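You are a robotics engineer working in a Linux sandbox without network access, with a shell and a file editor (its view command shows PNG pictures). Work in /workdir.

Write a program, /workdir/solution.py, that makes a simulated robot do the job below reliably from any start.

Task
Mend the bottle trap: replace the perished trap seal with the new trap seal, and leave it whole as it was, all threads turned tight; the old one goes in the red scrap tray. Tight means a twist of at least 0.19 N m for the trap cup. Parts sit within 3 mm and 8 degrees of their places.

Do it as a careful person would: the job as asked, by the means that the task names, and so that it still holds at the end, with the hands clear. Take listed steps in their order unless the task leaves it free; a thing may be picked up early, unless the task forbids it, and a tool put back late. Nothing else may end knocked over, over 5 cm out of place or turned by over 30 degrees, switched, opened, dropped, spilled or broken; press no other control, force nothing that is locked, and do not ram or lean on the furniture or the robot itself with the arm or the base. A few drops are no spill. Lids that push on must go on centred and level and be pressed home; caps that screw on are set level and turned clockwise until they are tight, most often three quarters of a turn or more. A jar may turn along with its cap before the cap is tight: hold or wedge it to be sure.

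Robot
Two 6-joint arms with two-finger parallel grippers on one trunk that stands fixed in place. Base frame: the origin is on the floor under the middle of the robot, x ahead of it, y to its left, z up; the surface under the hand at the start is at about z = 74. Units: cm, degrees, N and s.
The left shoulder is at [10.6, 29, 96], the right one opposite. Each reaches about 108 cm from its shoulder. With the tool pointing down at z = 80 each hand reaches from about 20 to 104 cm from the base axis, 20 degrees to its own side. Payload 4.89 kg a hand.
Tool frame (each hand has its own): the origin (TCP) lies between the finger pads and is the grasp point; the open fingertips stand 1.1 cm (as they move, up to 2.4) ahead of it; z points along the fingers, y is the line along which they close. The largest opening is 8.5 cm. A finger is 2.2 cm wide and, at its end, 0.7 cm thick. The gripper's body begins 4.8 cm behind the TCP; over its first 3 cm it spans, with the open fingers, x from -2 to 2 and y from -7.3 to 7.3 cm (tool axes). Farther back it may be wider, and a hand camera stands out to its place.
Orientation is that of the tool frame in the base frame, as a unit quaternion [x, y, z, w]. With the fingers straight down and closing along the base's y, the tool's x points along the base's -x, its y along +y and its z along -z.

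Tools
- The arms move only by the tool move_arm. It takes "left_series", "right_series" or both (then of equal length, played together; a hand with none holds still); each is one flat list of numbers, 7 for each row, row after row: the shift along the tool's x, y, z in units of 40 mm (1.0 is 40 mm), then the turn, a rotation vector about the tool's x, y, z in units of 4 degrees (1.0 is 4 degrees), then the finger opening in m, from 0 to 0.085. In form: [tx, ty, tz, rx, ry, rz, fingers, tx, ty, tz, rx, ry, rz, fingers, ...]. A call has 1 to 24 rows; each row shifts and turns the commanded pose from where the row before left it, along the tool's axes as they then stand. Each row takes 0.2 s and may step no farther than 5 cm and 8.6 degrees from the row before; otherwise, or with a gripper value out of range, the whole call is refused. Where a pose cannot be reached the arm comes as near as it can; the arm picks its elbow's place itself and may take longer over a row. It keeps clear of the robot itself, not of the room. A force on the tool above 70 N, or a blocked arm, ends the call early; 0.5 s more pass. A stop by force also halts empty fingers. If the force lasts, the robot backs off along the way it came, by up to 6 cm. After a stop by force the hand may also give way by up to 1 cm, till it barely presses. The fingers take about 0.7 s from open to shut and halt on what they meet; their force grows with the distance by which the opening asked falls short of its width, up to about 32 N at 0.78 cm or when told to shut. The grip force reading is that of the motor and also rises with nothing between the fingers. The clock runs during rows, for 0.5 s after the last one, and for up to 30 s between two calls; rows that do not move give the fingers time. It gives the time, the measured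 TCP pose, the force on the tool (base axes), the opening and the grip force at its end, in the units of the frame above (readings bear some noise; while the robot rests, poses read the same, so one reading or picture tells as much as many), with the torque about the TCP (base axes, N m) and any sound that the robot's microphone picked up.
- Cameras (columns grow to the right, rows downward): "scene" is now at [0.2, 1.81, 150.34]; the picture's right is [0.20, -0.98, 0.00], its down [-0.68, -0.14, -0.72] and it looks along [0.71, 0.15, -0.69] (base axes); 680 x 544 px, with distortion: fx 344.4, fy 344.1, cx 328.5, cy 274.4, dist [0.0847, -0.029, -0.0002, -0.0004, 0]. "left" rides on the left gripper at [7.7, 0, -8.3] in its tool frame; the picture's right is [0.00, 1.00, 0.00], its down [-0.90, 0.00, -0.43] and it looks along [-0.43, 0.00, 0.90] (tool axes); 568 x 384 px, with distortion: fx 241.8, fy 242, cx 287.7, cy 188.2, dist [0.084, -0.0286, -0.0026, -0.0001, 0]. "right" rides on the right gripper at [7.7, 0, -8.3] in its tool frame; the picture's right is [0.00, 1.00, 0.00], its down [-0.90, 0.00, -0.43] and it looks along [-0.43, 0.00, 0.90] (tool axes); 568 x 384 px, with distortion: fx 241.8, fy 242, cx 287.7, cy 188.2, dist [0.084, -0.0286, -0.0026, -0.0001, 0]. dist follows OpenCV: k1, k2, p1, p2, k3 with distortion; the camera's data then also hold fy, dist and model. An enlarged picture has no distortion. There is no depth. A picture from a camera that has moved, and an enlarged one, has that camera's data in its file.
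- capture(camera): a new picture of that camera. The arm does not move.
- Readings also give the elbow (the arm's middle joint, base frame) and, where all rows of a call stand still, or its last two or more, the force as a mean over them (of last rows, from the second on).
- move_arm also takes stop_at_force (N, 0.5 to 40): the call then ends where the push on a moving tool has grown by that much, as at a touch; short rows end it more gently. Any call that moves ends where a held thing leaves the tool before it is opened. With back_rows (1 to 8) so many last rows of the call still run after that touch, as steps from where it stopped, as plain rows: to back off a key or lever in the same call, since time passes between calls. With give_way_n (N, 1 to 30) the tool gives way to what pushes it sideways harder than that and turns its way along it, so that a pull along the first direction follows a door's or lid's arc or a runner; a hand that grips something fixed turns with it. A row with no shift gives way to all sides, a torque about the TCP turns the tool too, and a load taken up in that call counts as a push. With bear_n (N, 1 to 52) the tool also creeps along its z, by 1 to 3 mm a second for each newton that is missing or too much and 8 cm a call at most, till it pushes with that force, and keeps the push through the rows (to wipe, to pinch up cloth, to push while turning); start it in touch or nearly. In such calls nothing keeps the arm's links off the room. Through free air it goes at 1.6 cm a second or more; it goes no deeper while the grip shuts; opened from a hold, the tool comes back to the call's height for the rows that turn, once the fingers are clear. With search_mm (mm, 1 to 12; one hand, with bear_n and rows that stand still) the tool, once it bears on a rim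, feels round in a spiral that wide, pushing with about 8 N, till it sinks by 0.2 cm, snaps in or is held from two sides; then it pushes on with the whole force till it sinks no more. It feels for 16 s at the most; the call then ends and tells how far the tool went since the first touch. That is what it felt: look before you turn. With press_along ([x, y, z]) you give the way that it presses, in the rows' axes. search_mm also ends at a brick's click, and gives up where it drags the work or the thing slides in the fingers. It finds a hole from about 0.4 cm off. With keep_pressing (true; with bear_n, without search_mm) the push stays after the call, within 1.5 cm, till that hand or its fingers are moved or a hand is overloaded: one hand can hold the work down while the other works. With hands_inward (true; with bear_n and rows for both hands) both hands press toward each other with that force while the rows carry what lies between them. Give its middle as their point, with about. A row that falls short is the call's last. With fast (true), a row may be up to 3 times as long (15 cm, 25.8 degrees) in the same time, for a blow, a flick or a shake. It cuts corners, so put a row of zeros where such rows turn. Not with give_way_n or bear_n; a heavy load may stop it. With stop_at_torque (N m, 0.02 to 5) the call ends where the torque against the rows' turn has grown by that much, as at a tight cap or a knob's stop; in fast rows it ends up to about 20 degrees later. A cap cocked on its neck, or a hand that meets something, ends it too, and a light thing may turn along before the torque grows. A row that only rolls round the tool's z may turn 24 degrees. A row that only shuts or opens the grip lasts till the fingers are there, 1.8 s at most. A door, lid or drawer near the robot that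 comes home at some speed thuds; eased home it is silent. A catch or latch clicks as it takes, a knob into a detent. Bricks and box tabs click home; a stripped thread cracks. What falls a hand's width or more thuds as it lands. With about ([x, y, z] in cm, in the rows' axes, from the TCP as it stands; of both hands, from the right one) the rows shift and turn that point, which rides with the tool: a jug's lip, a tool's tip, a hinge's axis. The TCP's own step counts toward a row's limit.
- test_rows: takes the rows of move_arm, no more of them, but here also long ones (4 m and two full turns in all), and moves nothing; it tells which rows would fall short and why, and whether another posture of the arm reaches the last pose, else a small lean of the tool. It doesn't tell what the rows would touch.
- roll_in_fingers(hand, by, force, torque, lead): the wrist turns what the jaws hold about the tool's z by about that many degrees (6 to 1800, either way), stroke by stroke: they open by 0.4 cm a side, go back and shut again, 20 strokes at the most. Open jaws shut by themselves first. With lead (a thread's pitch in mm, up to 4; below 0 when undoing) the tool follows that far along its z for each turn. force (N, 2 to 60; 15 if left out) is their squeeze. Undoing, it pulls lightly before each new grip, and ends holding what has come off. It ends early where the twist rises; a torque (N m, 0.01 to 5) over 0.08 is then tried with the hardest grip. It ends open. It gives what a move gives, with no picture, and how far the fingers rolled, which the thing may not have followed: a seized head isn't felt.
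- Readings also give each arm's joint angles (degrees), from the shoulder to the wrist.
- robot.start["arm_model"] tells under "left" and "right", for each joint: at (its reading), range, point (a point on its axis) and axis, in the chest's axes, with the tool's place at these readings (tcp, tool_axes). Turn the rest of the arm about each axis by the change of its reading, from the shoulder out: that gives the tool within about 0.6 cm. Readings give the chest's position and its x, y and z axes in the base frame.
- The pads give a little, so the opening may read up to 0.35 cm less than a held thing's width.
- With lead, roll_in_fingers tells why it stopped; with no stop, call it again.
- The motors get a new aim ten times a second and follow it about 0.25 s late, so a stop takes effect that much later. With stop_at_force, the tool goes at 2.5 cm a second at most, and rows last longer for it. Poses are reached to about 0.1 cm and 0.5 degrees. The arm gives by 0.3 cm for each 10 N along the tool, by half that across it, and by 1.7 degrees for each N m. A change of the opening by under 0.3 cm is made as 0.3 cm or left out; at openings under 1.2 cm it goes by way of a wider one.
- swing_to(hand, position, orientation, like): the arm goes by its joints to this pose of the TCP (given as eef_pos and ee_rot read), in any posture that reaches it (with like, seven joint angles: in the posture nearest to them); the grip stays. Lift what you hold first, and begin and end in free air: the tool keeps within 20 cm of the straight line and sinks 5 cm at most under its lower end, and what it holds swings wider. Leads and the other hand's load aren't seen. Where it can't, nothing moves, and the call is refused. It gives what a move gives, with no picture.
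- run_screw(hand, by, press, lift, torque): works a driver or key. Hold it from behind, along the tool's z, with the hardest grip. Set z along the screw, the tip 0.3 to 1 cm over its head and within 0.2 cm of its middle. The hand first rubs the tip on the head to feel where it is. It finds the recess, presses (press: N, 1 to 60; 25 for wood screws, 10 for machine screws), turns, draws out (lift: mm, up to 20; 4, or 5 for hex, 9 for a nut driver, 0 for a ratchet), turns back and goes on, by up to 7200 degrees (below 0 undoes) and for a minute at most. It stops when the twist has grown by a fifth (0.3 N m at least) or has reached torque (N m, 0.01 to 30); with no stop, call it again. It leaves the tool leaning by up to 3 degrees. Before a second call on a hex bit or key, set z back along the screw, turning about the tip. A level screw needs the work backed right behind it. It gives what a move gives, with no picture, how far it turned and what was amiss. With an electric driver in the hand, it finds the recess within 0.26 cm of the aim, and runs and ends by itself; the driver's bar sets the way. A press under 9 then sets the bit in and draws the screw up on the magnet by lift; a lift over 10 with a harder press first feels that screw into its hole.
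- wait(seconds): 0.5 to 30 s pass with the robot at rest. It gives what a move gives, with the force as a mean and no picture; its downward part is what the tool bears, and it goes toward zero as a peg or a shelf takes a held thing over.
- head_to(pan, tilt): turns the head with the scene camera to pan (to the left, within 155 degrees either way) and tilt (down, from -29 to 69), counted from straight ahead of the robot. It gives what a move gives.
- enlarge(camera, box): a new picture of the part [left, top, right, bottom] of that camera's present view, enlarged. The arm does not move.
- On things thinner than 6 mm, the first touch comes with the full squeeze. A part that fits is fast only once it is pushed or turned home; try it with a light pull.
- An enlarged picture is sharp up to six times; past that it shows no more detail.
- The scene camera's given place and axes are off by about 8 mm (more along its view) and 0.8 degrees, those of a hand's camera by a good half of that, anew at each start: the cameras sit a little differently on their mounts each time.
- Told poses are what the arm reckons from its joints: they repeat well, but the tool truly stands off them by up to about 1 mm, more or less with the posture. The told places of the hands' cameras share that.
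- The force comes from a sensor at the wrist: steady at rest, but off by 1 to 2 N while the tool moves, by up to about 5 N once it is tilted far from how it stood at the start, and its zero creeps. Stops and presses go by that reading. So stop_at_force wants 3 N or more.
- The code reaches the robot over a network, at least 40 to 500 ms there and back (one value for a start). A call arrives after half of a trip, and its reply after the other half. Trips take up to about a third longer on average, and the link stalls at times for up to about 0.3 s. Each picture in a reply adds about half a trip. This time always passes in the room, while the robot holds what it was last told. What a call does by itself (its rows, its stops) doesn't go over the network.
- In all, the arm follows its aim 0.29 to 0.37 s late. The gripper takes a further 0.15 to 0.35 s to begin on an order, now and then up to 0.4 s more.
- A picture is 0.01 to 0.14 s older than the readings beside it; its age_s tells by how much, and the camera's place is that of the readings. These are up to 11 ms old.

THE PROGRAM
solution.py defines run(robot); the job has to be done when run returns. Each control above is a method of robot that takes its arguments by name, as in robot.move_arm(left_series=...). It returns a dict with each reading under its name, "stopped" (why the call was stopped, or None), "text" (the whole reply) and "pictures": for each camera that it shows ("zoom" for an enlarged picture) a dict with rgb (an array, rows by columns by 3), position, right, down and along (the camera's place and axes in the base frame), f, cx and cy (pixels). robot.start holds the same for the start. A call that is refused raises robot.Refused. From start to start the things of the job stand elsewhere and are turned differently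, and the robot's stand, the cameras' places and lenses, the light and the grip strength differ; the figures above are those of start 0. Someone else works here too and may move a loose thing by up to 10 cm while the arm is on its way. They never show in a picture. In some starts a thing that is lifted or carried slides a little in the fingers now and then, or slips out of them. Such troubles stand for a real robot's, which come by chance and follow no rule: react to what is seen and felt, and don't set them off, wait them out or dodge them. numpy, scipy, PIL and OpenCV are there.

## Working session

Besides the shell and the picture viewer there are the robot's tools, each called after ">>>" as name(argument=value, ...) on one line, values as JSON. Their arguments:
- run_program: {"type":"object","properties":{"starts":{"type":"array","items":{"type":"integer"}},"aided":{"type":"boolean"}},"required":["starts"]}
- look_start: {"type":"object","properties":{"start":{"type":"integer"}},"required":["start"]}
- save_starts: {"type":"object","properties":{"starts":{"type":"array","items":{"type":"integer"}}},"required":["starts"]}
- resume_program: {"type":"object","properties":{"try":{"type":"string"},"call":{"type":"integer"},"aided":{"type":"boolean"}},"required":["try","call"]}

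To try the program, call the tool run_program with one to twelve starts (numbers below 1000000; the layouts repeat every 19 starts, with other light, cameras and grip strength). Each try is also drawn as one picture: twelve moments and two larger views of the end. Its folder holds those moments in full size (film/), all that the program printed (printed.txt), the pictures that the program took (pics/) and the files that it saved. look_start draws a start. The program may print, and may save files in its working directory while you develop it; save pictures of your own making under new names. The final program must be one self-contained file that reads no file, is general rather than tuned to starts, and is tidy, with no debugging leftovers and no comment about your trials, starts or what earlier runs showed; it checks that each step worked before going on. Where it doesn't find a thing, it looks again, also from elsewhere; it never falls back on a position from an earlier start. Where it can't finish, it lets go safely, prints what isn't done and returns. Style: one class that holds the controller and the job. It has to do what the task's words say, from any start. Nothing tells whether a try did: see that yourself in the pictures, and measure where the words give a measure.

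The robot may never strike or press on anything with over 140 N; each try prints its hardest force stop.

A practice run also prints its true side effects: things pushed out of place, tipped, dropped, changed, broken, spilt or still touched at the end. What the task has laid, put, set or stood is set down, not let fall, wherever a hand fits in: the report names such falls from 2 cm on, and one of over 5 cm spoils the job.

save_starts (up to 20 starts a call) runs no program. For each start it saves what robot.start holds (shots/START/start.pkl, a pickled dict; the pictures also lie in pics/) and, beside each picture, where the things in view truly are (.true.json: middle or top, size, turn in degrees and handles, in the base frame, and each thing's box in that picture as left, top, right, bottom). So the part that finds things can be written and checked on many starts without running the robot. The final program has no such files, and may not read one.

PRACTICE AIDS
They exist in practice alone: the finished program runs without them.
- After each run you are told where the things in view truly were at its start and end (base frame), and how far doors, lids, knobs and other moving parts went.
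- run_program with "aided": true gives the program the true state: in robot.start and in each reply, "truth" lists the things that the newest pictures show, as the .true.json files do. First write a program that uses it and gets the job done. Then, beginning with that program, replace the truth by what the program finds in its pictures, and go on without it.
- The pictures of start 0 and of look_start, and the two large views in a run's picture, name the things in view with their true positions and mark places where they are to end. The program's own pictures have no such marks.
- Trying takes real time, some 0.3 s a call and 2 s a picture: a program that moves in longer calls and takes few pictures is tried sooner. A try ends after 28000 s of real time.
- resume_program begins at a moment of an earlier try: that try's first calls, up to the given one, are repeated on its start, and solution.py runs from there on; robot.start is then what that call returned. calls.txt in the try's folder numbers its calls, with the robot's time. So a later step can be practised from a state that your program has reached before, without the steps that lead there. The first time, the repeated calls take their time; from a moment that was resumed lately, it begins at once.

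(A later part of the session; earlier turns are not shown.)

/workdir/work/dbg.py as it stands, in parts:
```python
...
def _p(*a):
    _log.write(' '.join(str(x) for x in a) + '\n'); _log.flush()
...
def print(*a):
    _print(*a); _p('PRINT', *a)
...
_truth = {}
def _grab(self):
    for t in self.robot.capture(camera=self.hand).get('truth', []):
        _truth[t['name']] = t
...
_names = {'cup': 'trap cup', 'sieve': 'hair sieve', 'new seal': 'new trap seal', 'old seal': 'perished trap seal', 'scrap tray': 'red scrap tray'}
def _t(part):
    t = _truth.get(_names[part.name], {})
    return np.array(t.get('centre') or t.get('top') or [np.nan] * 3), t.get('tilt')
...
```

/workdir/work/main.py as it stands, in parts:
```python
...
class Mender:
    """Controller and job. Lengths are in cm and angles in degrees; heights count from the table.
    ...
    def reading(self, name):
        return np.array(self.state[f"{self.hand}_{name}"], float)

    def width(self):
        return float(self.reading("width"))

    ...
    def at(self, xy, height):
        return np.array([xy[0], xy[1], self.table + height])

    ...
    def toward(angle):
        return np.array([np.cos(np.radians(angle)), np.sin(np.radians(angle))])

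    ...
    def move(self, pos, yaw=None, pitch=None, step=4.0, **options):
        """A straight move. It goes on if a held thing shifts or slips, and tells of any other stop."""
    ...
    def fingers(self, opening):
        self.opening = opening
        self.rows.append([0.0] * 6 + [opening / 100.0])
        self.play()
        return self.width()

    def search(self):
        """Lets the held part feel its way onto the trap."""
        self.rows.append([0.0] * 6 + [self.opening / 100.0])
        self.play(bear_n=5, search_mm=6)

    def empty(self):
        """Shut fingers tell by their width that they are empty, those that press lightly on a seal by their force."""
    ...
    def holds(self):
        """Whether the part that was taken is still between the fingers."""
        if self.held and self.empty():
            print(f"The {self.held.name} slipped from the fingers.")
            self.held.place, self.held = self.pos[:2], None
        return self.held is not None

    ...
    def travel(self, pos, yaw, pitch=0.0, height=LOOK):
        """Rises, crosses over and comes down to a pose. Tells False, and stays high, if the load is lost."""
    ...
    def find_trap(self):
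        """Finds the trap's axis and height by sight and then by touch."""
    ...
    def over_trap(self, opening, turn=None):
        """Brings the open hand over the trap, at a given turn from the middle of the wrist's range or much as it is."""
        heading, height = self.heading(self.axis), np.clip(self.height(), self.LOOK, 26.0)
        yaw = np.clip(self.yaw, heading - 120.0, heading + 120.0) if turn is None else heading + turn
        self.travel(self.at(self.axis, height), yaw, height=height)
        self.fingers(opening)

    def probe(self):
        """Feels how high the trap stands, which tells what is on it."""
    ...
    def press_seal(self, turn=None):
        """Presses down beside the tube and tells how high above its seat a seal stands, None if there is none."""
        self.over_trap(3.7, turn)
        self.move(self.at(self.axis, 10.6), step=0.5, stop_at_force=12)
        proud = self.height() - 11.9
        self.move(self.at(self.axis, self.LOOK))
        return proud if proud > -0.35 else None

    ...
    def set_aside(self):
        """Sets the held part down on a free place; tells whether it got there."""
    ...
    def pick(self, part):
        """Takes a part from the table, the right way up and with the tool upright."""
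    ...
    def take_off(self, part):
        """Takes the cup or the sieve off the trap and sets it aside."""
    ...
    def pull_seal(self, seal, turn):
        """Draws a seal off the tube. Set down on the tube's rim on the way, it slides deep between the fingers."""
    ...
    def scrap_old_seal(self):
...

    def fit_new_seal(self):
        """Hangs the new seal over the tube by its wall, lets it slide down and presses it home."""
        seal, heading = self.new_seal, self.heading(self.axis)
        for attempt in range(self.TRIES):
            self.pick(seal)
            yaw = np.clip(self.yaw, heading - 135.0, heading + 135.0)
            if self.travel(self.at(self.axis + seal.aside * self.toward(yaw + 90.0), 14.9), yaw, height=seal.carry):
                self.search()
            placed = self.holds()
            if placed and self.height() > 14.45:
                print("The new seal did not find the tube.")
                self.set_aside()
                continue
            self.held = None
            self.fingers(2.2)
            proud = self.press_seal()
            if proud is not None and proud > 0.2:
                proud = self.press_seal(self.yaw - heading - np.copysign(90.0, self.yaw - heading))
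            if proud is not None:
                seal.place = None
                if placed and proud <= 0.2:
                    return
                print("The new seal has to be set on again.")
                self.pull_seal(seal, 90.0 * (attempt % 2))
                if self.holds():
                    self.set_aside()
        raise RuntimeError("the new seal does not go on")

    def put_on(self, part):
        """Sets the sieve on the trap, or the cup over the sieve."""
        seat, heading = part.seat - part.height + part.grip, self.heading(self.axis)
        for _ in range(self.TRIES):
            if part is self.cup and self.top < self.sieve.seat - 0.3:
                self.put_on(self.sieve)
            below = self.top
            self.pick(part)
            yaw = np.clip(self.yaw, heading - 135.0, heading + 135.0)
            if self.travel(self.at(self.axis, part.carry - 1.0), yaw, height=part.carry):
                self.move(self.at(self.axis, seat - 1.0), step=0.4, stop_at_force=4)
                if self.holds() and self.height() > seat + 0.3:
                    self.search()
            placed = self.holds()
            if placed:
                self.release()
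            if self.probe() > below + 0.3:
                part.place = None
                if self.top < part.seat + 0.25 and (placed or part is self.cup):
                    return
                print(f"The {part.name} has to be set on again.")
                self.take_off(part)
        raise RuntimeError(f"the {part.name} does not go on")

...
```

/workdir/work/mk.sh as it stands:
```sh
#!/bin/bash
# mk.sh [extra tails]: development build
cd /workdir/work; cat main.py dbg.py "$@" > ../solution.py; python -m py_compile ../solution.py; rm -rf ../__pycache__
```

```bash
cd /workdir && sed -n 288,568p work/main.py
```

```text
        for outline, height, _ in forms:
            depth = outline(patch[..., 0], patch[..., 1])
            edge = (depth * np.exp(-0.5 * (depth / band) ** 2)).astype(np.float32)
            kernels = np.maximum(-edge, 0.0), np.maximum(edge, 0.0)
            score = sum(cv2.matchTemplate(m, k / k.sum(), cv2.TM_CCORR) for m, k in zip(maps[height], kernels)) - 1.0
            i, j = np.unravel_index(score.argmax(), score.shape)
            found.append([score[i, j], *grid[i + margin, j + margin]])
        return np.array(found)

    def spot(self, view, part, centre, span, cell=0.1):
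        """Matches a part's forms in a picture; things known to be something else don't count for or against it."""
        inside = view[part.colour].copy()
        if part.colour == "grey":
            for body in self.bodies(part):
                hull = cv2.convexHull(self.project(view, body).astype(np.int32))
                cv2.fillConvexPoly(inside, hull, 0.5)
                cv2.polylines(inside, [hull], True, 0.5, 9)
        outside = 1.0 - inside
        if part.colour in ("blue", "dark"):
            outside = np.minimum(outside, 1.0 - view["grey"] * (view["light"] > 0.0))
        return self.match(view, inside, outside, part.forms, centre, span, cell)

    def look_round(self, xy, least, spread):
        """Three pictures from over a place, at yaws spread about the middle of the wrist's range."""
        yaws = self.heading(xy) + np.array([-spread, 0.0, spread])
        yaws = yaws if self.yaw < yaws[1] else yaws[::-1]
        level = self.headroom([(*xy, yaw, 0.0) for yaw in np.linspace(yaws[0], yaws[2], 7)], least)
        self.travel(self.at(xy, level), yaws[0], height=least)
        pos, views = self.in_reach(self.at(xy, level)), []
        for yaw in yaws:
            self.roll(pos, yaw)
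            views.append(dict(self.view(self.hand), yaw=yaw))
        return views

    def slots(self, views, places):
        """The way that the sieve's slots run, if they face up: then it lies on its side."""
        slopes = [np.gradient(self.overhead(view, view["light"], self.grid(place, 1.3, 0.1), 3.4, 0.0), 0.1)
                  for view, place in zip(views, places)]
        grain = np.array([(x + 1j * y) ** 2 for x, y in slopes])
        lined = abs(grain.mean()) ** 1.5 > 0.2 * abs(grain).mean()
        return np.degrees(np.angle(grain.mean())) / 2.0 + 90.0 if lined else None

    def on_edge(self, views, seal, centre):
        """The place and the turn of a seal that stands or leans on its edge, if one does."""
        grid, best = self.grid(centre, 11.0, 0.25), (0.63, None)
        for turn, lean in ((turn, lean) for turn in range(0, 360, 15) for lean in (0.0, 30.0)):
            up, out = self.toward(lean)
            rim = [(2.03 * (c * self.toward(turn) + s * out * self.toward(turn + 90.0)), up * (2.35 + 2.03 * s))
                   for c, s in map(self.toward, range(0, 360, 30))]
            seen = [[self.overhead(view, view[seal.colour], grid + shift, h, 0.5) for shift, h in rim] for view in views]
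            score = np.mean(seen, 1).min(0)
            best = max(best, (score.max(), (grid.reshape(-1, 2)[score.argmax()], turn)), key=lambda option: option[0])
        return best[1]

    def sight(self, part, guess):
        """Looks for a part near a place and notes where it is. Turning the wrist cancels the camera's mounting error."""
        for _ in range(3):
            views = self.look_round(guess, max(self.LOOK, part.forms[0][1] + 12.0), 110.0)
            found = np.array([self.spot(view, part, guess, 11.0) for view in views])
            form = found[..., 0].clip(0.3).sum(0).argmax()
            scores, places = found[:, form, 0], found[:, form, 1:]
            standing = part is self.new_seal and scores.min() < part.sure and self.on_edge(views, part, guess)
            if standing:
                part.place, part.turn = standing
                return True
            if scores.max() < part.sure:
                return False
            good = (scores > 0.6 * scores.max()) & (np.linalg.norm(places - places[scores.argmax()], axis=1) < 3.0)
            views = [view for view, use in zip(views, good) if use]
            terms = [np.hstack([np.eye(2), self.attitude(view["yaw"]).as_matrix()[:2, :2]]) for view in views]
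            terms.append(np.hstack([np.zeros((2, 2)), 0.15 * np.eye(2)]))
            solved = np.linalg.lstsq(np.vstack(terms), np.append(places[good], 0.15 * self.bias), rcond=None)[0]
            shift, guess = np.linalg.norm(solved[:2] - guess), solved[:2]
            if shift < 2.5:
                break
        if good.all():
            self.bias = solved[2:]
        part.place, part.turn = guess, self.slots(views, places[good]) if part is self.sieve else part.forms[form][2]
        return True

    def survey(self, offsets=NEAR):
        """Pictures of the table from high above, taken at places round the trap."""
        return [view for offset in offsets for view in self.look_round(self.axis + offset, 31.0, 70.0)]

    def guesses(self, part, views):
        """The places where a part may be in the pictures of a survey, likeliest first."""
        found = [max(self.spot(view, part, view["position"], 45.0, 0.25), key=lambda match: match[0]) for view in views]
        places = []
        for score, *place in sorted(found, key=lambda match: -match[0]):
            if score > 0.25 and self.bareness(place, 12.0) > 0.3 and all(np.linalg.norm(place - other) > 5.0 for other in places):
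                places.append(np.array(place))
        return places

    def locate(self, part):
        """Finds a part: where it was last, else round the trap, else farther out."""
        if part.place is not None and self.sight(part, part.place):
            return
        for offsets in (self.NEAR, self.FAR):
            if any(self.sight(part, guess) for guess in self.guesses(part, self.survey(offsets))):
                return
        raise RuntimeError(f"the {part.name} is not to be seen")

    # ---------------------------------------------------------------- room for the hand

    def posts(self, centre, radius, heights):
        return np.array([self.at(centre + radius * self.toward(a), h) for a in range(0, 360, 30) for h in heights])

    def frame(self, centre, half_length, half_width, turn, height):
        along, across = self.toward(turn), self.toward(turn + 90.0)
        edge = [(a, b) for a in np.linspace(-1, 1, 11) for b in np.linspace(-1, 1, 11) if max(abs(a), abs(b)) == 1]
        return np.array([self.at(centre + a * half_length * along + b * half_width * across, height) for a, b in edge])

    def bodies(self, but=None):
        """Points on the surfaces of the trap and of the loose things, one set for each convex body."""
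        bodies = self.trap + ([self.posts(self.axis, 1.7 if self.top < 13.0 else 2.4, (9.0, self.top))] if self.trap else [])
        for part in (self.cup, self.sieve, self.new_seal, self.old_seal):
            if part is not but and part is not self.held and part.place is not None:
                bodies.append(self.posts(part.place, part.radius, np.linspace(0.0, part.height, 3)))
        return bodies

    def obstacles(self, but=None):
        rim = [] if self.tray.place is None else [self.frame(self.tray.place, 6.5, 5.0, self.tray.turn, self.tray.height)]
        return np.vstack([self.clutter, *rim, *self.bodies(but)])

    def clearance(self, points, pos, yaw, pitch, opening):
        """The gap between points and the hand, with the way that it comes by along its own axis."""
        x, y, z = ((points - pos) @ self.attitude(yaw, pitch).as_matrix()).T
        fingers, links = (-1.1, 1.1, opening / 2.0 + 1.0, 2.4), (-2.0, 2.0, min(opening / 2.0 + 3.4, 7.3), -1.4)
        knuckles, body, camera, wrist = (-2.0, 2.0, 7.3, -6.0), (-5.7, 3.8, 3.8, -10.0), (0.0, 9.9, 1.8, -8.3), (-7.0, 7.0, 7.0, -18.0)
        low, high, half, front = np.array([fingers, links, knuckles, body, camera, wrist]).T[..., None]
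        gaps = np.array([np.maximum(low - x, x - high), np.abs(y) - half, z - front])
        return (np.linalg.norm(gaps.clip(0.0), axis=0) + gaps.max(0).clip(None, 0.0)).min(initial=99.0)

    def plan(self, place, height, opening, aside=0.0, yaws=None, pitches=(0.0, 15.0, -15.0, 30.0, -30.0, 42.0), but=None):
        """The pose at a place that leaves the hand room and is in reach, upright and little turned if it can be."""
        points, heading, best = self.obstacles(but), self.heading(place), (-np.inf, None)
        points = points[np.linalg.norm(points[:, :2] - place, axis=1) < 35.0]
        for yaw in heading + np.arange(-135.0, 136.0, 15.0) if yaws is None else yaws:
            for pitch in pitches:
                pos = self.at(place + aside * self.toward(yaw + 90.0), height)
                if aside:
                    pos[:2] -= 1.5 * np.sin(np.radians(pitch)) * self.toward(yaw)
                over = pos - 5.0 * self.attitude(yaw, pitch).as_matrix()[:, 2]
                if abs(yaw - heading) < 150.0 and max(self.stretch(p, yaw, pitch) for p in (pos, over)) < self.REACH:
                    merit = min(self.clearance(points, pos, yaw, pitch, opening), 2.0) - 0.002 * abs(yaw - self.yaw)
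                    merit -= 1.8 + 0.02 * abs(pitch) if pitch else 0.0
                    best = max(best, (merit, (pos, yaw, pitch)), key=lambda option: option[0])
        if best[1] is None:
            raise RuntimeError("a thing lies out of the arm's reach")
        return best[1]

    def bareness(self, place, radius):
        """The share of bare table round a place."""
        return self.bare[np.linalg.norm(self.floor - place, axis=-1) < radius].sum() / (np.pi * radius ** 2)

    def free_place(self, part, pitches):
        """A bare place on the table near the trap, and a yaw with room for the hand there at the given pitches."""
        points, best = self.obstacles(part), (-np.inf, None, None)
        for radius in (13.0, 16.0, 20.0, 25.0, 30.0):
            for place in (self.axis + radius * self.toward(angle) for angle in range(0, 360, 20)):
                room = np.linalg.norm(points[:, :2] - place, axis=1).min()
                if self.bareness(place, 7.0) < 0.9 or room < 5.0 or self.stretch(self.at(place, part.carry)) > self.REACH - 2.0:
                    continue
                near = points[np.linalg.norm(points[:, :2] - place, axis=1) < 35.0]
                for yaw in self.heading(place) + np.arange(-120.0, 121.0, 30.0):
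                    pos = self.at(place, part.grip)
                    if all(self.stretch(pos, yaw, pitch) < self.REACH - 2.0 for pitch in pitches):
                        gap = min(self.clearance(near, pos, yaw, pitch, part.opening) for pitch in pitches)
                        merit = min(gap, 4.0) + 0.5 * min(room, 10.0) - 0.15 * radius - 0.01 * abs(yaw - self.yaw)
                        merit -= 0.2 * max(self.stretch(pos) - self.REACH + 18.0, 0.0)
                        best = max(best, (merit, place, yaw), key=lambda option: option[0])
        if best[1] is None:
            raise RuntimeError("there is no free place on the table")
        return best[1:]

    # ---------------------------------------------------------------- getting to know the scene

    def choose_hand(self):
        """Finds the trap and the tray from the head, takes the hand that reaches them best and parks the other."""
        plates = [(self.block(4.5, 5.5, a), 0.6, a) for a in range(0, 180, 15)]
        for pan in (None, 0.0, 25.0, -25.0):
            if pan is not None:
                self.park_hand("left")
                self.park_hand("right")
                self.state = self.robot.head_to(pan=pan, tilt=45.0)
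            view = self.view("scene")
            found = self.match(view, view["slate"], view["table"], plates, (68.0, 0.0), 45.0, 0.5)
            if found[:, 0].max() > 0.3:
                break
        else:
            raise RuntimeError("the trap is not to be seen")
        self.axis = found[found[:, 0].argmax(), 1:]
        needs = [(self.axis, 22.0, 0.0)]
        for part, slack, cell in ((self.tray, 6.0, 0.5), (self.new_seal, 2.0, 0.25)):
            score, *place = max(self.spot(view, part, self.axis, 40.0, cell), key=lambda match: match[0])
            if score > 0.25:
                needs.append((place, 5.0, slack))
        hands = sorted(("left", "right"), key=lambda hand: max(self.stretch(self.at(p, h), hand=hand) - s for p, h, s in needs))
        self.park_hand(hands[1])
        self.use(hands[0])

    def park_hand(self, hand):
        self.use(hand)
        self.move(np.array([42.0, 50.0 if hand == "left" else -50.0, self.table + 38.0]), 0.0, 0.0)

    def map_table(self, views):
        """Notes where the table is bare. Whatever else stands on it is taken to rise steeply from its foot."""
        self.floor = self.grid(self.axis, 55.0, 1.0)
        masks = [view["table"] * (view["light"] > -0.45) + view["red"] + view["blue"] for view in views]
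        seen = np.array([self.overhead(view, mask, self.floor, 0.0) for view, mask in zip(views, masks)])
        self.bare = cv2.medianBlur((seen > 0.7).any(0).astype(np.uint8), 3) > 0
        self.bare |= np.linalg.norm(self.floor - self.axis, axis=-1) < 9.0
        rise = (3.0 * cv2.distanceTransform((~self.bare).astype(np.uint8), cv2.DIST_L2, 5) - 2.0).clip(0.0, 27.0)
        taken = ~self.bare & np.isfinite(seen).any(0)
        self.clutter = np.column_stack([self.floor[taken], self.table + rise[taken]])

    def model_trap(self, views):
        """Finds how the trap's plate and its side pipe are turned."""
        turns = np.arange(0.0, 360.0, 5.0)
        plates = [(self.block(4.5, 5.5, a), 0.6, a) for a in turns[:36]]
        plate = turns[sum(self.match(v, v["slate"], v["table"], plates, self.axis, 1.5, 0.25)[:, 0] for v in views).argmax()]
        spokes = np.array([[self.axis + r * self.toward(a) for r in np.arange(6.0, 11.0, 0.5)] for a in turns])
        grey = sum(self.overhead(v, v["grey"], spokes, 5.6, 0.0).mean(1) for v in views)
        pipe = turns[sum(np.roll(grey, k) for k in range(-2, 3)).argmax()]
        section = [(2.1 * c * self.toward(pipe + 90.0), 5.1 + 2.1 * s) for c, s in map(self.toward, range(0, 360, 45))]
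        self.trap = [self.frame(self.axis, 4.5, 5.5, plate, 0.8), self.posts(self.axis, 2.9, (1.0, 3.0, 6.0, 9.0)),
                     np.array([self.at(self.axis + r * self.toward(pipe) + side, h) for r in np.arange(2.5, 12.0) for side, h in section])]

    def find_trap(self):
        """Finds the trap's axis and height by sight and then by touch."""
        self.choose_hand()
        views = self.survey()
        lid = self.part("cup", "grey", sure=0.5, forms=[(self.disc(2.55), self.CUP_TOP, None)])
        if not self.sight(lid, self.axis):
            raise RuntimeError("the trap's cup is not to be seen")
        self.axis = lid.place
        self.table += self.probe() - self.CUP_TOP
        self.top = self.CUP_TOP
        self.fingers(8.5)
        for yaw in self.heading(self.axis) + np.array([0.0, -90.0]):
            self.roll(self.pos, yaw)
            self.move(self.at(self.axis, self.top - 2.4), step=1.0, stop_at_force=5)
            if not self.cup.widths[0] < self.fingers(0.0) < self.cup.widths[2]:
                raise RuntimeError("the trap's cup is not where it was seen")
            side = self.toward(yaw + 90.0)
            self.axis = self.axis + side * (side @ (self.reading("eef_pos")[:2] - self.axis))
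            self.fingers(7.5)
        self.map_table(views)
        self.model_trap(views)
        for part in (self.tray, self.new_seal):
            for place in self.guesses(part, views)[:1]:
                found = [self.spot(view, part, place, 2.0, 0.25)[:, 0] for view in views]
                part.place, part.turn = place, part.forms[sum(found).argmax()][2]

    def over_trap(self, opening, turn=None):
        """Brings the open hand over the trap, at a given turn from the middle of the wrist's range or much as it is."""
        heading, height = self.heading(self.axis), np.clip(self.height(), self.LOOK, 26.0)
        yaw = np.clip(self.yaw, heading - 120.0, heading + 120.0) if turn is None else heading + turn
        self.travel(self.at(self.axis, height), yaw, height=height)
        self.fingers(opening)

    def probe(self):
        """Feels how high the trap stands, which tells what is on it."""
        self.over_trap(2.0)
        if not self.move(self.at(self.axis, self.TUBE_TOP + self.TIPS - 1.0), step=0.4, stop_at_force=3):
            raise RuntimeError("the trap is not where it was found")
        self.top = self.height() - self.TIPS
        self.move(self.at(self.axis, max(self.LOOK, self.top + 4.5)))
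        return self.top

    def press_seal(self, turn=None):
        """Presses down beside the tube and tells how high above its seat a seal stands, None if there is none."""
        self.over_trap(3.7, turn)
        self.move(self.at(self.axis, 10.6), step=0.5, stop_at_force=12)
        proud = self.height() - 11.9
        self.move(self.at(self.axis, self.LOOK))
        return proud if proud > -0.35 else None

    # ---------------------------------------------------------------- handling parts on the table

    def back_out(self, distance):
```

```bash
cd /workdir && cat runs/057_*/log.txt | grep "^RES [01]" | cut -c1-220
```

```text
RES 0 err [-0.03 -0.2 ] held True 1.01 [-0.08  1.7  14.25] after [-0.01 -0.13  9.2 ] 0 proud -0.01
RES 1 err [0.07 0.29] held True 1.05 [ 0.13  1.66 14.26] [ 0.1   1.78 14.22] [-0.58  2.16  2.9 ] after [-0.01 -0.13  9.2 ] 0 proud -0.01
RES 0 err [-0.07 -0.02] held True 1.05 [ 0.02  1.66 14.2 ] after [ 0.17 -0.04  9.27] 0 proud -0.05
RES 1 err [ 0.16 -0.28] held True 1.05 [-0.05  1.75 14.19] [-0.06  1.73 14.32] [0.91 2.03 1.6 ] after [ 0.07 -0.14  9.27] 0 proud -0.03
RES 0 err [-0.04  0.04] held True 1.05 [-0.07  1.76 14.23] after [0.17 0.06 9.27] 0 proud -0.04
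RES 1 err [-0.27  0.03] held True 1.05 [-0.06  1.99 14.21] [-0.05  1.79 14.24] [0.59 0.74 1.3 ] after [ 0.07 -0.04  9.27] 0 proud -0.03
RES 0 err [-0.21 -0.07] held True 1.05 [-0.27  2.02 14.23] after [ 0.17 -0.04 11.37] 20 proud 0.49
RES 1 err [ 0.29 -0.02] held True 1.05 [ 0.03  1.94 14.23] [ 0.03  1.82 14.23] [2.55 0.89 0.8 ] after [ 0.17 -0.04  9.27] 0 proud -0.05
RES 0 err [-0.07 -0.27] held True 0.96 [-0.03  1.71 14.22] after [0.02 0.07 9.25] 0 proud -0.03
RES 1 err [-0.16 -0.05] held True 1.04 [-0.04  1.76 14.22] [-0.04  1.75 14.23] [0.14 0.33 0.6 ] after [0.02 0.07 9.25] 0 proud -0.02
RES 0 err [ 0.26 -0.01] held True 1.01 [ 0.1   1.7  14.23] after [-0.04 -0.01  9.19] 0 proud -0.05
RES 1 err [-0.23 -0.23] held True 0.95 [-0.03  1.89 14.23] [-0.01  1.77 14.2 ] [ 0.2  -0.61 -1.  ] after [0.06 0.09 9.19] 0 proud -0.04
RES 0 err [-0.08 -0.03] held True 1.01 [ 0.01  1.76 14.21] after [-0.04 -0.01  9.19] 0 proud -0.04
RES 1 err [-0.02 -0.26] held True 1.04 [ 0.03  1.72 14.23] [ 0.03  1.76 14.22] [-0.25  0.16 -1.1 ] after [-0.04 -0.01  9.19] 0 proud -0.03
RES 0 err [ 0.14 -0.13] held True 1.04 [ 0.08  1.67 14.22] after [0.06 0.09 9.19] 0 proud -0.02
RES 1 err [ 0.21 -0.29] held True 1.01 [-0.03  1.88 14.21] [-0.02  1.79 14.28] [ 0.83  0.18 -0.3 ] after [ 0.06 -0.01  9.19] 0 proud -0.04
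RES 0 err [-0.25 -0.12] held True 1.0 [-0.15  1.97 14.23] after [-0.08 -0.04  9.22] 0 proud -0.04
RES 1 err [-0.06 -0.02] held True 1.0 [ 0.07  1.8  14.23] [ 0.06  1.78 14.23] [-1.24  0.8   0.1 ] after [ 0.02 -0.14  9.22] 0 proud -0.02
RES 0 err [0.04 0.24] held False 0.0 [ 0.09  1.98 14.17] after [ 0.62 -0.14 11.52] 32 proud 0.26
RES 1 err [-0.1 -0. ] held True 1.0 [ 0.07  1.95 14.22] [ 0.09  1.79 14.22] [-0.71 -0.15  0.2 ] after [ 0.02 -0.04  9.22] 0 proud -0.02
RES 0 err [-0.2  -0.01] held True 1.05 [ 0.06  1.81 14.22] after [-0.01  0.01  9.19] 0 proud -0.04
RES 1 err [ 0.21 -0.1 ] held False 0.0 [ 0.24  1.73 14.2 ] after [ 0.49 -0.19 11.49] 42 proud 0.09
RES 0 err [-0.02  0.02] held True 1.05 [ 0.11  1.82 14.23] after [-0.01  0.01  9.19] 0 proud -0.04
RES 1 err [-0.07  0.2 ] held True 1.05 [ 0.02  2.02 14.19] [ 0.03  1.89 14.28] [0.66 0.26 1.2 ] after [-0.01  0.11  9.19] 0 proud -0.05
RES 0 err [ 0.21 -0.09] held True 1.05 [ 0.07  1.92 14.2 ] after [-0.01 -0.09  9.19] 0 proud -0.02
RES 1 err [ 0.14 -0.29] held True 1.05 [ 0.02  1.72 14.24] [ 0.01  1.73 14.24] [0.54 0.74 1.1 ] after [-0.01  0.01  9.19] 0 proud -0.05
RES 0 err [0.01 0.1 ] held True 1.05 [ 0.02  1.75 14.23] after [ 0.01 -0.01  9.18] 0 proud -0.02
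RES 1 err [-0.12  0.12] held True 1.05 [ 0.18  1.78 14.22] [ 0.21  1.79 14.22] [-3.01  1.62  2.2 ] after [ 0.01 -0.11  9.18] 0 proud -0.04
RES 0 err [-0.06  0.08] held False 0.0 [-0.05  2.01 14.07] after [-0.49  0.59 11.38] 130 proud 0.42
RES 1 err [0.15 0.23] held True 0.97 [ 0.13  1.84 14.23] [ 0.06  1.76 14.23] [ 1.43  0.12 -0.7 ] after [ 0.11 -0.01  9.18] 180 proud -0.01
RES 0 slip in carry
RES 1 err [ 0.16 -0.29] held True 0.67 [ 0.36  1.87 15.12] [ 0.34  1.83 15.09] [ 0.97 -0.27  1.  ] after [ 0.01 -1.11 11.08] 117 proud 2.66
RES 0 slip in carry
RES 1 err [0.16 0.05] held True 1.04 [ 0.04  1.75 14.23] [ 0.03  1.77 14.23] [-0.15  0.14 -0.3 ] after [-0.03 -0.05  9.18] 0 proud -0.06
RES 0 err [0.1  0.27] held True 1.04 [ 0.08  1.73 14.22] after [-0.03 -0.05  9.18] 180 proud -0.02
RES 1 err [-0.25  0.27] held True 1.04 [ 0.06  1.9  14.2 ] [ 0.03  1.78 14.26] [-1.23 -0.28 -0.1 ] after [ 0.07 -0.05  9.18] 180 proud -0.03
RES 0 err [-0.01  0.21] held True 0.75 [-0.03  1.91 15.18] after [ 0.97  0.85 10.98] 62 proud 2.35
RES 1 err [-0.03 -0.17] held True 0.96 [ 0.11  1.81 14.22] [ 0.07  1.75 14.2 ] [-1.06 -0.77  0.1 ] after [ 0.07 -0.05  9.18] 0 proud -0.03
```

```bash
cd /workdir/work && cp main.py main_v56.py && python - <<'EOF'
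s=open('main.py').read()
old=s[s.index("    def fit_new_seal(self):"):s.index("    def put_on(self, part):")]
new='''    def hang_seal(self):
        """Hangs the held seal over the tube by its wall and draws its far side clear of the rim. Tells whether it hangs there."""
        heading = self.heading(self.axis)
        yaw = np.clip(self.yaw, heading - 135.0, heading + 135.0)
        out = self.toward(yaw + 90.0)
        if self.travel(self.at(self.axis + 1.75 * out, 14.9), yaw, height=self.held.carry):
            self.search()
        if not self.holds() or self.height() > 14.45:
            return False
        self.move(self.at(self.pos, 14.27))
        self.move(self.at(self.pos[:2] - 0.8 * out, 14.27), step=0.06, stop_at_force=3)
        return self.holds()

    def unhook_seal(self, seal):
        """Lifts off a seal that lies cocked on the tube's rim, from whichever side it comes freely."""
        for turn in (0.0, 90.0, 45.0, -45.0):
            self.over_trap(7.5, turn)
            self.move(self.at(self.axis, 12.2), step=0.6, stop_at_force=4)
            self.fingers(3.6)
            if not self.empty() and not self.move(self.at(self.axis, seal.carry), step=0.4, stop_at_force=8):
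                self.held = seal
                return
            self.fingers(7.5)
            self.move(self.at(self.axis, self.LOOK))

    def fit_new_seal(self):
        """Hangs the new seal over the tube, lets it slide down and presses it home."""
        seal = self.new_seal
        for attempt in range(self.TRIES):
            self.pick(seal)
            hung = self.hang_seal()
            if self.held and not hung:
                print("The new seal did not find the tube.")
                self.set_aside()
                continue
            self.held = None
            self.fingers(2.2)
            if self.probe() > self.TUBE_TOP + 0.25:
                self.unhook_seal(seal)
            elif (proud := self.press_seal()) is not None:
                seal.place = None
                if hung and proud <= 0.2:
                    return
                self.pull_seal(seal, 90.0 * (attempt % 2))
            print("The new seal has to be set on again.")
            if self.holds():
                self.set_aside()
        raise RuntimeError("the new seal does not go on")

'''
s=s.replace(old,new)
open('main.py','w').write(s)
EOF
cat > h5.py <<'EOF'

# ---- cocked seal experiments
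_rng = np.random.default_rng()
def _tr(m):
    _truth.pop(_names['new seal'], None); _grab(m); p, t = _t(m.new_seal)
    return p - [*m.axis, m.table], t
def _off(m, c, yaw):
    d = m.reading('eef_pos')[:2] - c
    return np.array([d @ m.toward(yaw), d @ m.toward(yaw + 90), m.height()])
def unhook(m, height, close, turn):
    seal = m.new_seal
    m.over_trap(7.5, turn)
    s0 = m.move(m.at(m.axis, height), step=0.6, stop_at_force=4)
    w = m.fingers(close); ff = float(m.reading('finger_force'))
    e = m.empty()
    s = None
    if not e:
        s = m.move(m.at(m.axis, seal.carry), step=0.4, stop_at_force=8)
        if not s:
            m.held = seal
            return True, (bool(s0), w, ff, 'lifted', m.holds(), m.width(), float(m.reading('finger_force')))
    h = m.height()
    m.fingers(7.5); m.move(m.at(m.axis, m.LOOK))
    return False, (bool(s0), w, ff, 'empty' if e else 'jam at %.1f' % h)
def run(robot):
    m = Mender(robot)
    try:
        m.find_trap(); m.take_off(m.cup); m.take_off(m.sieve); m.scrap_old_seal()
        seal, heading = m.new_seal, m.heading(m.axis)
        for k in range(9):
            height, close = VARIANTS[k % len(VARIANTS)]
            m.pick(seal)
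            yaw = np.clip(m.yaw, heading - 135.0, heading + 135.0)
            a, r = _rng.uniform(0, 180), _rng.uniform(0.3, 0.8)
            c = m.axis + 1.75 * m.toward(yaw + 90) + r * m.toward(yaw + a)
            if not m.travel(m.at(c, 14.9), yaw, height=seal.carry): continue
            m.move(m.at(c, 14.3), step=0.2, stop_at_force=3)
            m.held = None; m.fingers(2.2); m.move(m.at(m.pos, 19.0))
            after = _tr(m)
            top = m.probe()
            after2 = _tr(m)
            _p('RES cock', *after, 'probe %.2f' % top, *after2)
            if top > m.TUBE_TOP + 0.25:
                for turn in (0.0, 90.0, 45.0, -45.0):
                    p = _tr(m)[0]
                    rel = (np.degrees(np.arctan2(p[1], p[0])) - (heading + turn + 90) + 90) % 180 - 90
                    ok, note = unhook(m, height, close, turn)
                    _p('RES    V', height, close, 'rel %.0f' % rel, *map(_fmt, note), *_tr(m))
                    if ok: break
                if m.holds():
                    ok = m.set_aside()
                    _p('RES    aside', ok, *_tr(m))
                m.probe()
            elif m.press_seal() is not None:
                seal.place = None
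                for a in range(6):
                    m.pull_seal(seal, 90.0 * (a % 2))
                    if m.holds():
                        m.set_aside(); break
                    if m.press_seal() is None: break
    except Exception:
        _p(_tb.format_exc())
VARIANTS = [(12.2, 3.6), (11.05, 3.6), (12.2, 3.9)]
EOF
./mk.sh h5.py; grep -n "def empty" -A10 main.py
```

```text
177:    def empty(self):
178-        """Shut fingers tell by their width that they are empty, those that press lightly on a seal by their force."""
179-        if self.opening == 0.0:
180-            return self.width() < self.held.widths[0]
181-        for _ in range(3):
182-            if self.reading("finger_force") > 1.0:
183-                return False
184-            self.fingers(self.opening)
185-        return True
186-
187-    def holds(self):
```

>>> run_program(starts=[101,102,103,105,106,108,109,111], aided=true)

```text
start 101: the program ran to its end; ended at 558 s after 275 calls; force stops 0; side effects: none; picture: runs/058_start101/film.png
truly, at the start (base frame, cm): new trap seal middle [62.8, 3.8, 74.4], turned -92.0 degrees; trap cup middle [73.5, 10.0, 84.7], turned -90.0 degrees; red scrap tray top [76.5, -17.0, 74.4], turned -90.0 degrees; scrap tray middle [76.5, -17.0, 75.2], turned -90.0 degrees
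truly, at the end (base frame, cm): new trap seal middle [72.8, 10.2, 85.4], turned -103.0 degrees; hair sieve middle [58.5, 15.6, 75.9], turned -82.0 degrees; trap cup middle [76.2, 25.2, 77.3], turned -54.0 degrees; perished trap seal middle [76.9, -17.1, 74.8], turned -92.0 degrees; red scrap tray top [76.5, -17.0, 74.4], turned -90.0 degrees; scrap tray middle [76.5, -17.0, 75.2], turned -90.0 degrees; leaflet middle [107.3, 10.5, 87.3], turned -83.0 degrees
The cup slipped from the fingers.
The new seal slipped from the fingers.

start 102: the program ran to its end; ended at 491 s after 284 calls; force stops 0; side effects: none; picture: runs/058_start102/film.png
truly, at the start (base frame, cm): new trap seal middle [48.5, -1.4, 74.4], turned 109.0 degrees; trap cup middle [58.5, 0.0, 84.7], turned -90.0 degrees; red scrap tray top [61.5, -27.0, 74.4], turned -90.0 degrees; scrap tray middle [61.5, -27.0, 75.2], turned -90.0 degrees; leaflet middle [81.4, -13.5, 87.3], turned -96.0 degrees
truly, at the end (base frame, cm): new trap seal middle [58.8, 0.3, 85.6], turned 111.0 degrees; hair sieve middle [43.2, 13.0, 75.9], turned -93.0 degrees; trap cup middle [50.3, -13.7, 77.3], turned -72.0 degrees; perished trap seal middle [61.8, -27.0, 74.8], turned -85.0 degrees; red scrap tray top [61.5, -27.0, 74.4], turned -90.0 degrees; leaflet middle [81.4, -13.5, 87.3], turned -96.0 degrees; scrap tray middle [61.5, -27.0, 75.2], turned -90.0 degrees
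The old seal slipped from the fingers.
The old seal is not in the tray yet.
The old seal slipped from the fingers.
The old seal is not in the tray yet.

start 103: the program ran to its end; ended at 428 s after 267 calls; force stops 0; side effects: none; picture: runs/058_start103/film.png
truly, at the start (base frame, cm): new trap seal middle [59.8, 27.0, 74.4], turned -28.0 degrees; trap cup middle [63.5, 15.0, 84.7], turned -90.0 degrees; red scrap tray top [66.5, -12.0, 74.4], turned -90.0 degrees; scrap tray middle [66.5, -12.0, 75.2], turned -90.0 degrees
truly, at the end (base frame, cm): new trap seal middle [63.4, 15.1, 83.2], turned -30.0 degrees; hair sieve middle [71.5, 28.9, 75.9], turned -97.0 degrees; trap cup middle [48.5, 9.6, 77.3], turned -70.0 degrees; perished trap seal middle [66.6, -12.1, 74.8], turned -92.0 degrees; red scrap tray top [66.5, -12.0, 74.4], turned -90.0 degrees; leaflet middle [96.9, 27.1, 87.3], turned -92.0 degrees; scrap tray middle [66.5, -12.0, 75.2], turned -90.0 degrees
The new seal was not where it had been seen.

start 105: the program ran to its end; ended at 588 s after 349 calls; force stops 0; side effects: none; picture: runs/058_start105/film.png
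truly, at the start (base frame, cm): new trap seal middle [52.9, -8.2, 74.4], turned -108.0 degrees; trap cup middle [58.5, 5.0, 84.7], turned -90.0 degrees; red scrap tray top [61.5, -22.0, 74.4], turned -90.0 degrees; leaflet middle [78.9, 13.1, 87.3], turned -99.0 degrees; scrap tray middle [61.5, -22.0, 75.2], turned -90.0 degrees
truly, at the end (base frame, cm): new trap seal middle [58.8, 5.0, 85.5], turned -108.0 degrees; hair sieve middle [39.7, -1.9, 75.9], turned -98.0 degrees; trap cup middle [43.4, 10.4, 77.3], turned -78.0 degrees; red scrap tray top [61.5, -22.0, 74.4], turned -90.0 degrees; leaflet middle [78.9, 13.1, 87.3], turned -99.0 degrees; scrap tray middle [61.5, -22.0, 75.2], turned -90.0 degrees
The new seal slipped from the fingers.

start 106: the program ran to its end; ended at 604 s after 334 calls; force stops 0; side effects: none; picture: runs/058_start106/film.png
truly, at the start (base frame, cm): new trap seal middle [55.6, -12.9, 74.4], turned 86.0 degrees; trap cup middle [63.5, 0.0, 84.7], turned -90.0 degrees; red scrap tray top [66.5, -27.0, 74.4], turned -90.0 degrees; scrap tray middle [66.5, -27.0, 75.2], turned -90.0 degrees
truly, at the end (base frame, cm): new trap seal middle [64.3, 0.4, 85.3], turned 105.0 degrees; hair sieve middle [44.8, -7.1, 75.9], turned -99.0 degrees; trap cup middle [48.7, 5.1, 77.3], turned -77.0 degrees; perished trap seal middle [66.4, -27.2, 74.8], turned -163.0 degrees; red scrap tray top [66.5, -27.0, 74.4], turned -90.0 degrees; leaflet middle [84.4, -2.9, 87.3], turned -90.0 degrees; scrap tray middle [66.5, -27.0, 75.2], turned -90.0 degrees
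The old seal slipped from the fingers.
The old seal is not in the tray yet.
The new seal slipped from the fingers.
The new seal slipped from the fingers.

start 108: the program ran to its end; ended at 706 s after 396 calls; force stops 0; side effects: hk seal new on the floor; picture: runs/058_start108/film.png
truly, at the start (base frame, cm): new trap seal middle [63.3, -6.3, 74.4], turned 149.0 degrees; trap cup middle [73.5, 5.0, 84.7], turned -90.0 degrees; red scrap tray top [76.5, -22.0, 74.4], turned -90.0 degrees
truly, at the end (base frame, cm): new trap seal middle [26.7, 28.0, 0.4], turned 173.0 degrees; hair sieve middle [49.9, 13.6, 75.9], turned -81.0 degrees; trap cup middle [57.3, 5.1, 77.3], turned -73.0 degrees; perished trap seal middle [76.6, -22.0, 74.8], turned -71.0 degrees; red scrap tray top [76.5, -22.0, 74.4], turned -90.0 degrees
The new seal was not where it had been seen.
The new seal slipped from the fingers.
The new seal slipped from the fingers.

start 109: the program ran to its end; ended at 478 s after 281 calls; force stops 0; side effects: none; picture: runs/058_start109/film.png
truly, at the start (base frame, cm): new trap seal middle [82.8, 14.3, 74.4], turned 136.0 degrees; trap cup middle [68.5, 20.0, 84.7], turned -90.0 degrees; red scrap tray top [71.5, -7.0, 74.4], turned -90.0 degrees; scrap tray middle [71.5, -7.0, 75.2], turned -90.0 degrees
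truly, at the end (base frame, cm): new trap seal middle [69.0, 20.1, 85.4], turned 126.0 degrees; hair sieve middle [71.2, 35.8, 75.9], turned -68.0 degrees; trap cup middle [53.5, 14.8, 77.3], turned -67.0 degrees; perished trap seal middle [71.5, -7.0, 74.8], turned -88.0 degrees; red scrap tray top [71.5, -7.0, 74.4], turned -90.0 degrees

start 111: the program ran to its end; ended at 928 s after 449 calls; force stops 0; side effects: none; picture: runs/058_start111/film.png
truly, at the start (base frame, cm): new trap seal middle [52.5, 6.8, 74.4], turned -164.0 degrees; trap cup middle [63.5, 5.0, 84.7], turned -90.0 degrees; red scrap tray top [66.5, -22.0, 74.4], turned -90.0 degrees; scrap tray middle [66.5, -22.0, 75.2], turned -90.0 degrees
truly, at the end (base frame, cm): new trap seal middle [65.0, 5.4, 85.1], turned 67.0 degrees; hair sieve middle [48.2, 17.9, 75.9], turned -102.0 degrees; trap cup middle [51.2, -5.4, 77.3], turned -67.0 degrees; perished trap seal middle [66.5, -22.2, 74.8], turned -96.0 degrees; red scrap tray top [66.5, -22.0, 74.4], turned -90.0 degrees
The new seal slipped from the fingers.
```

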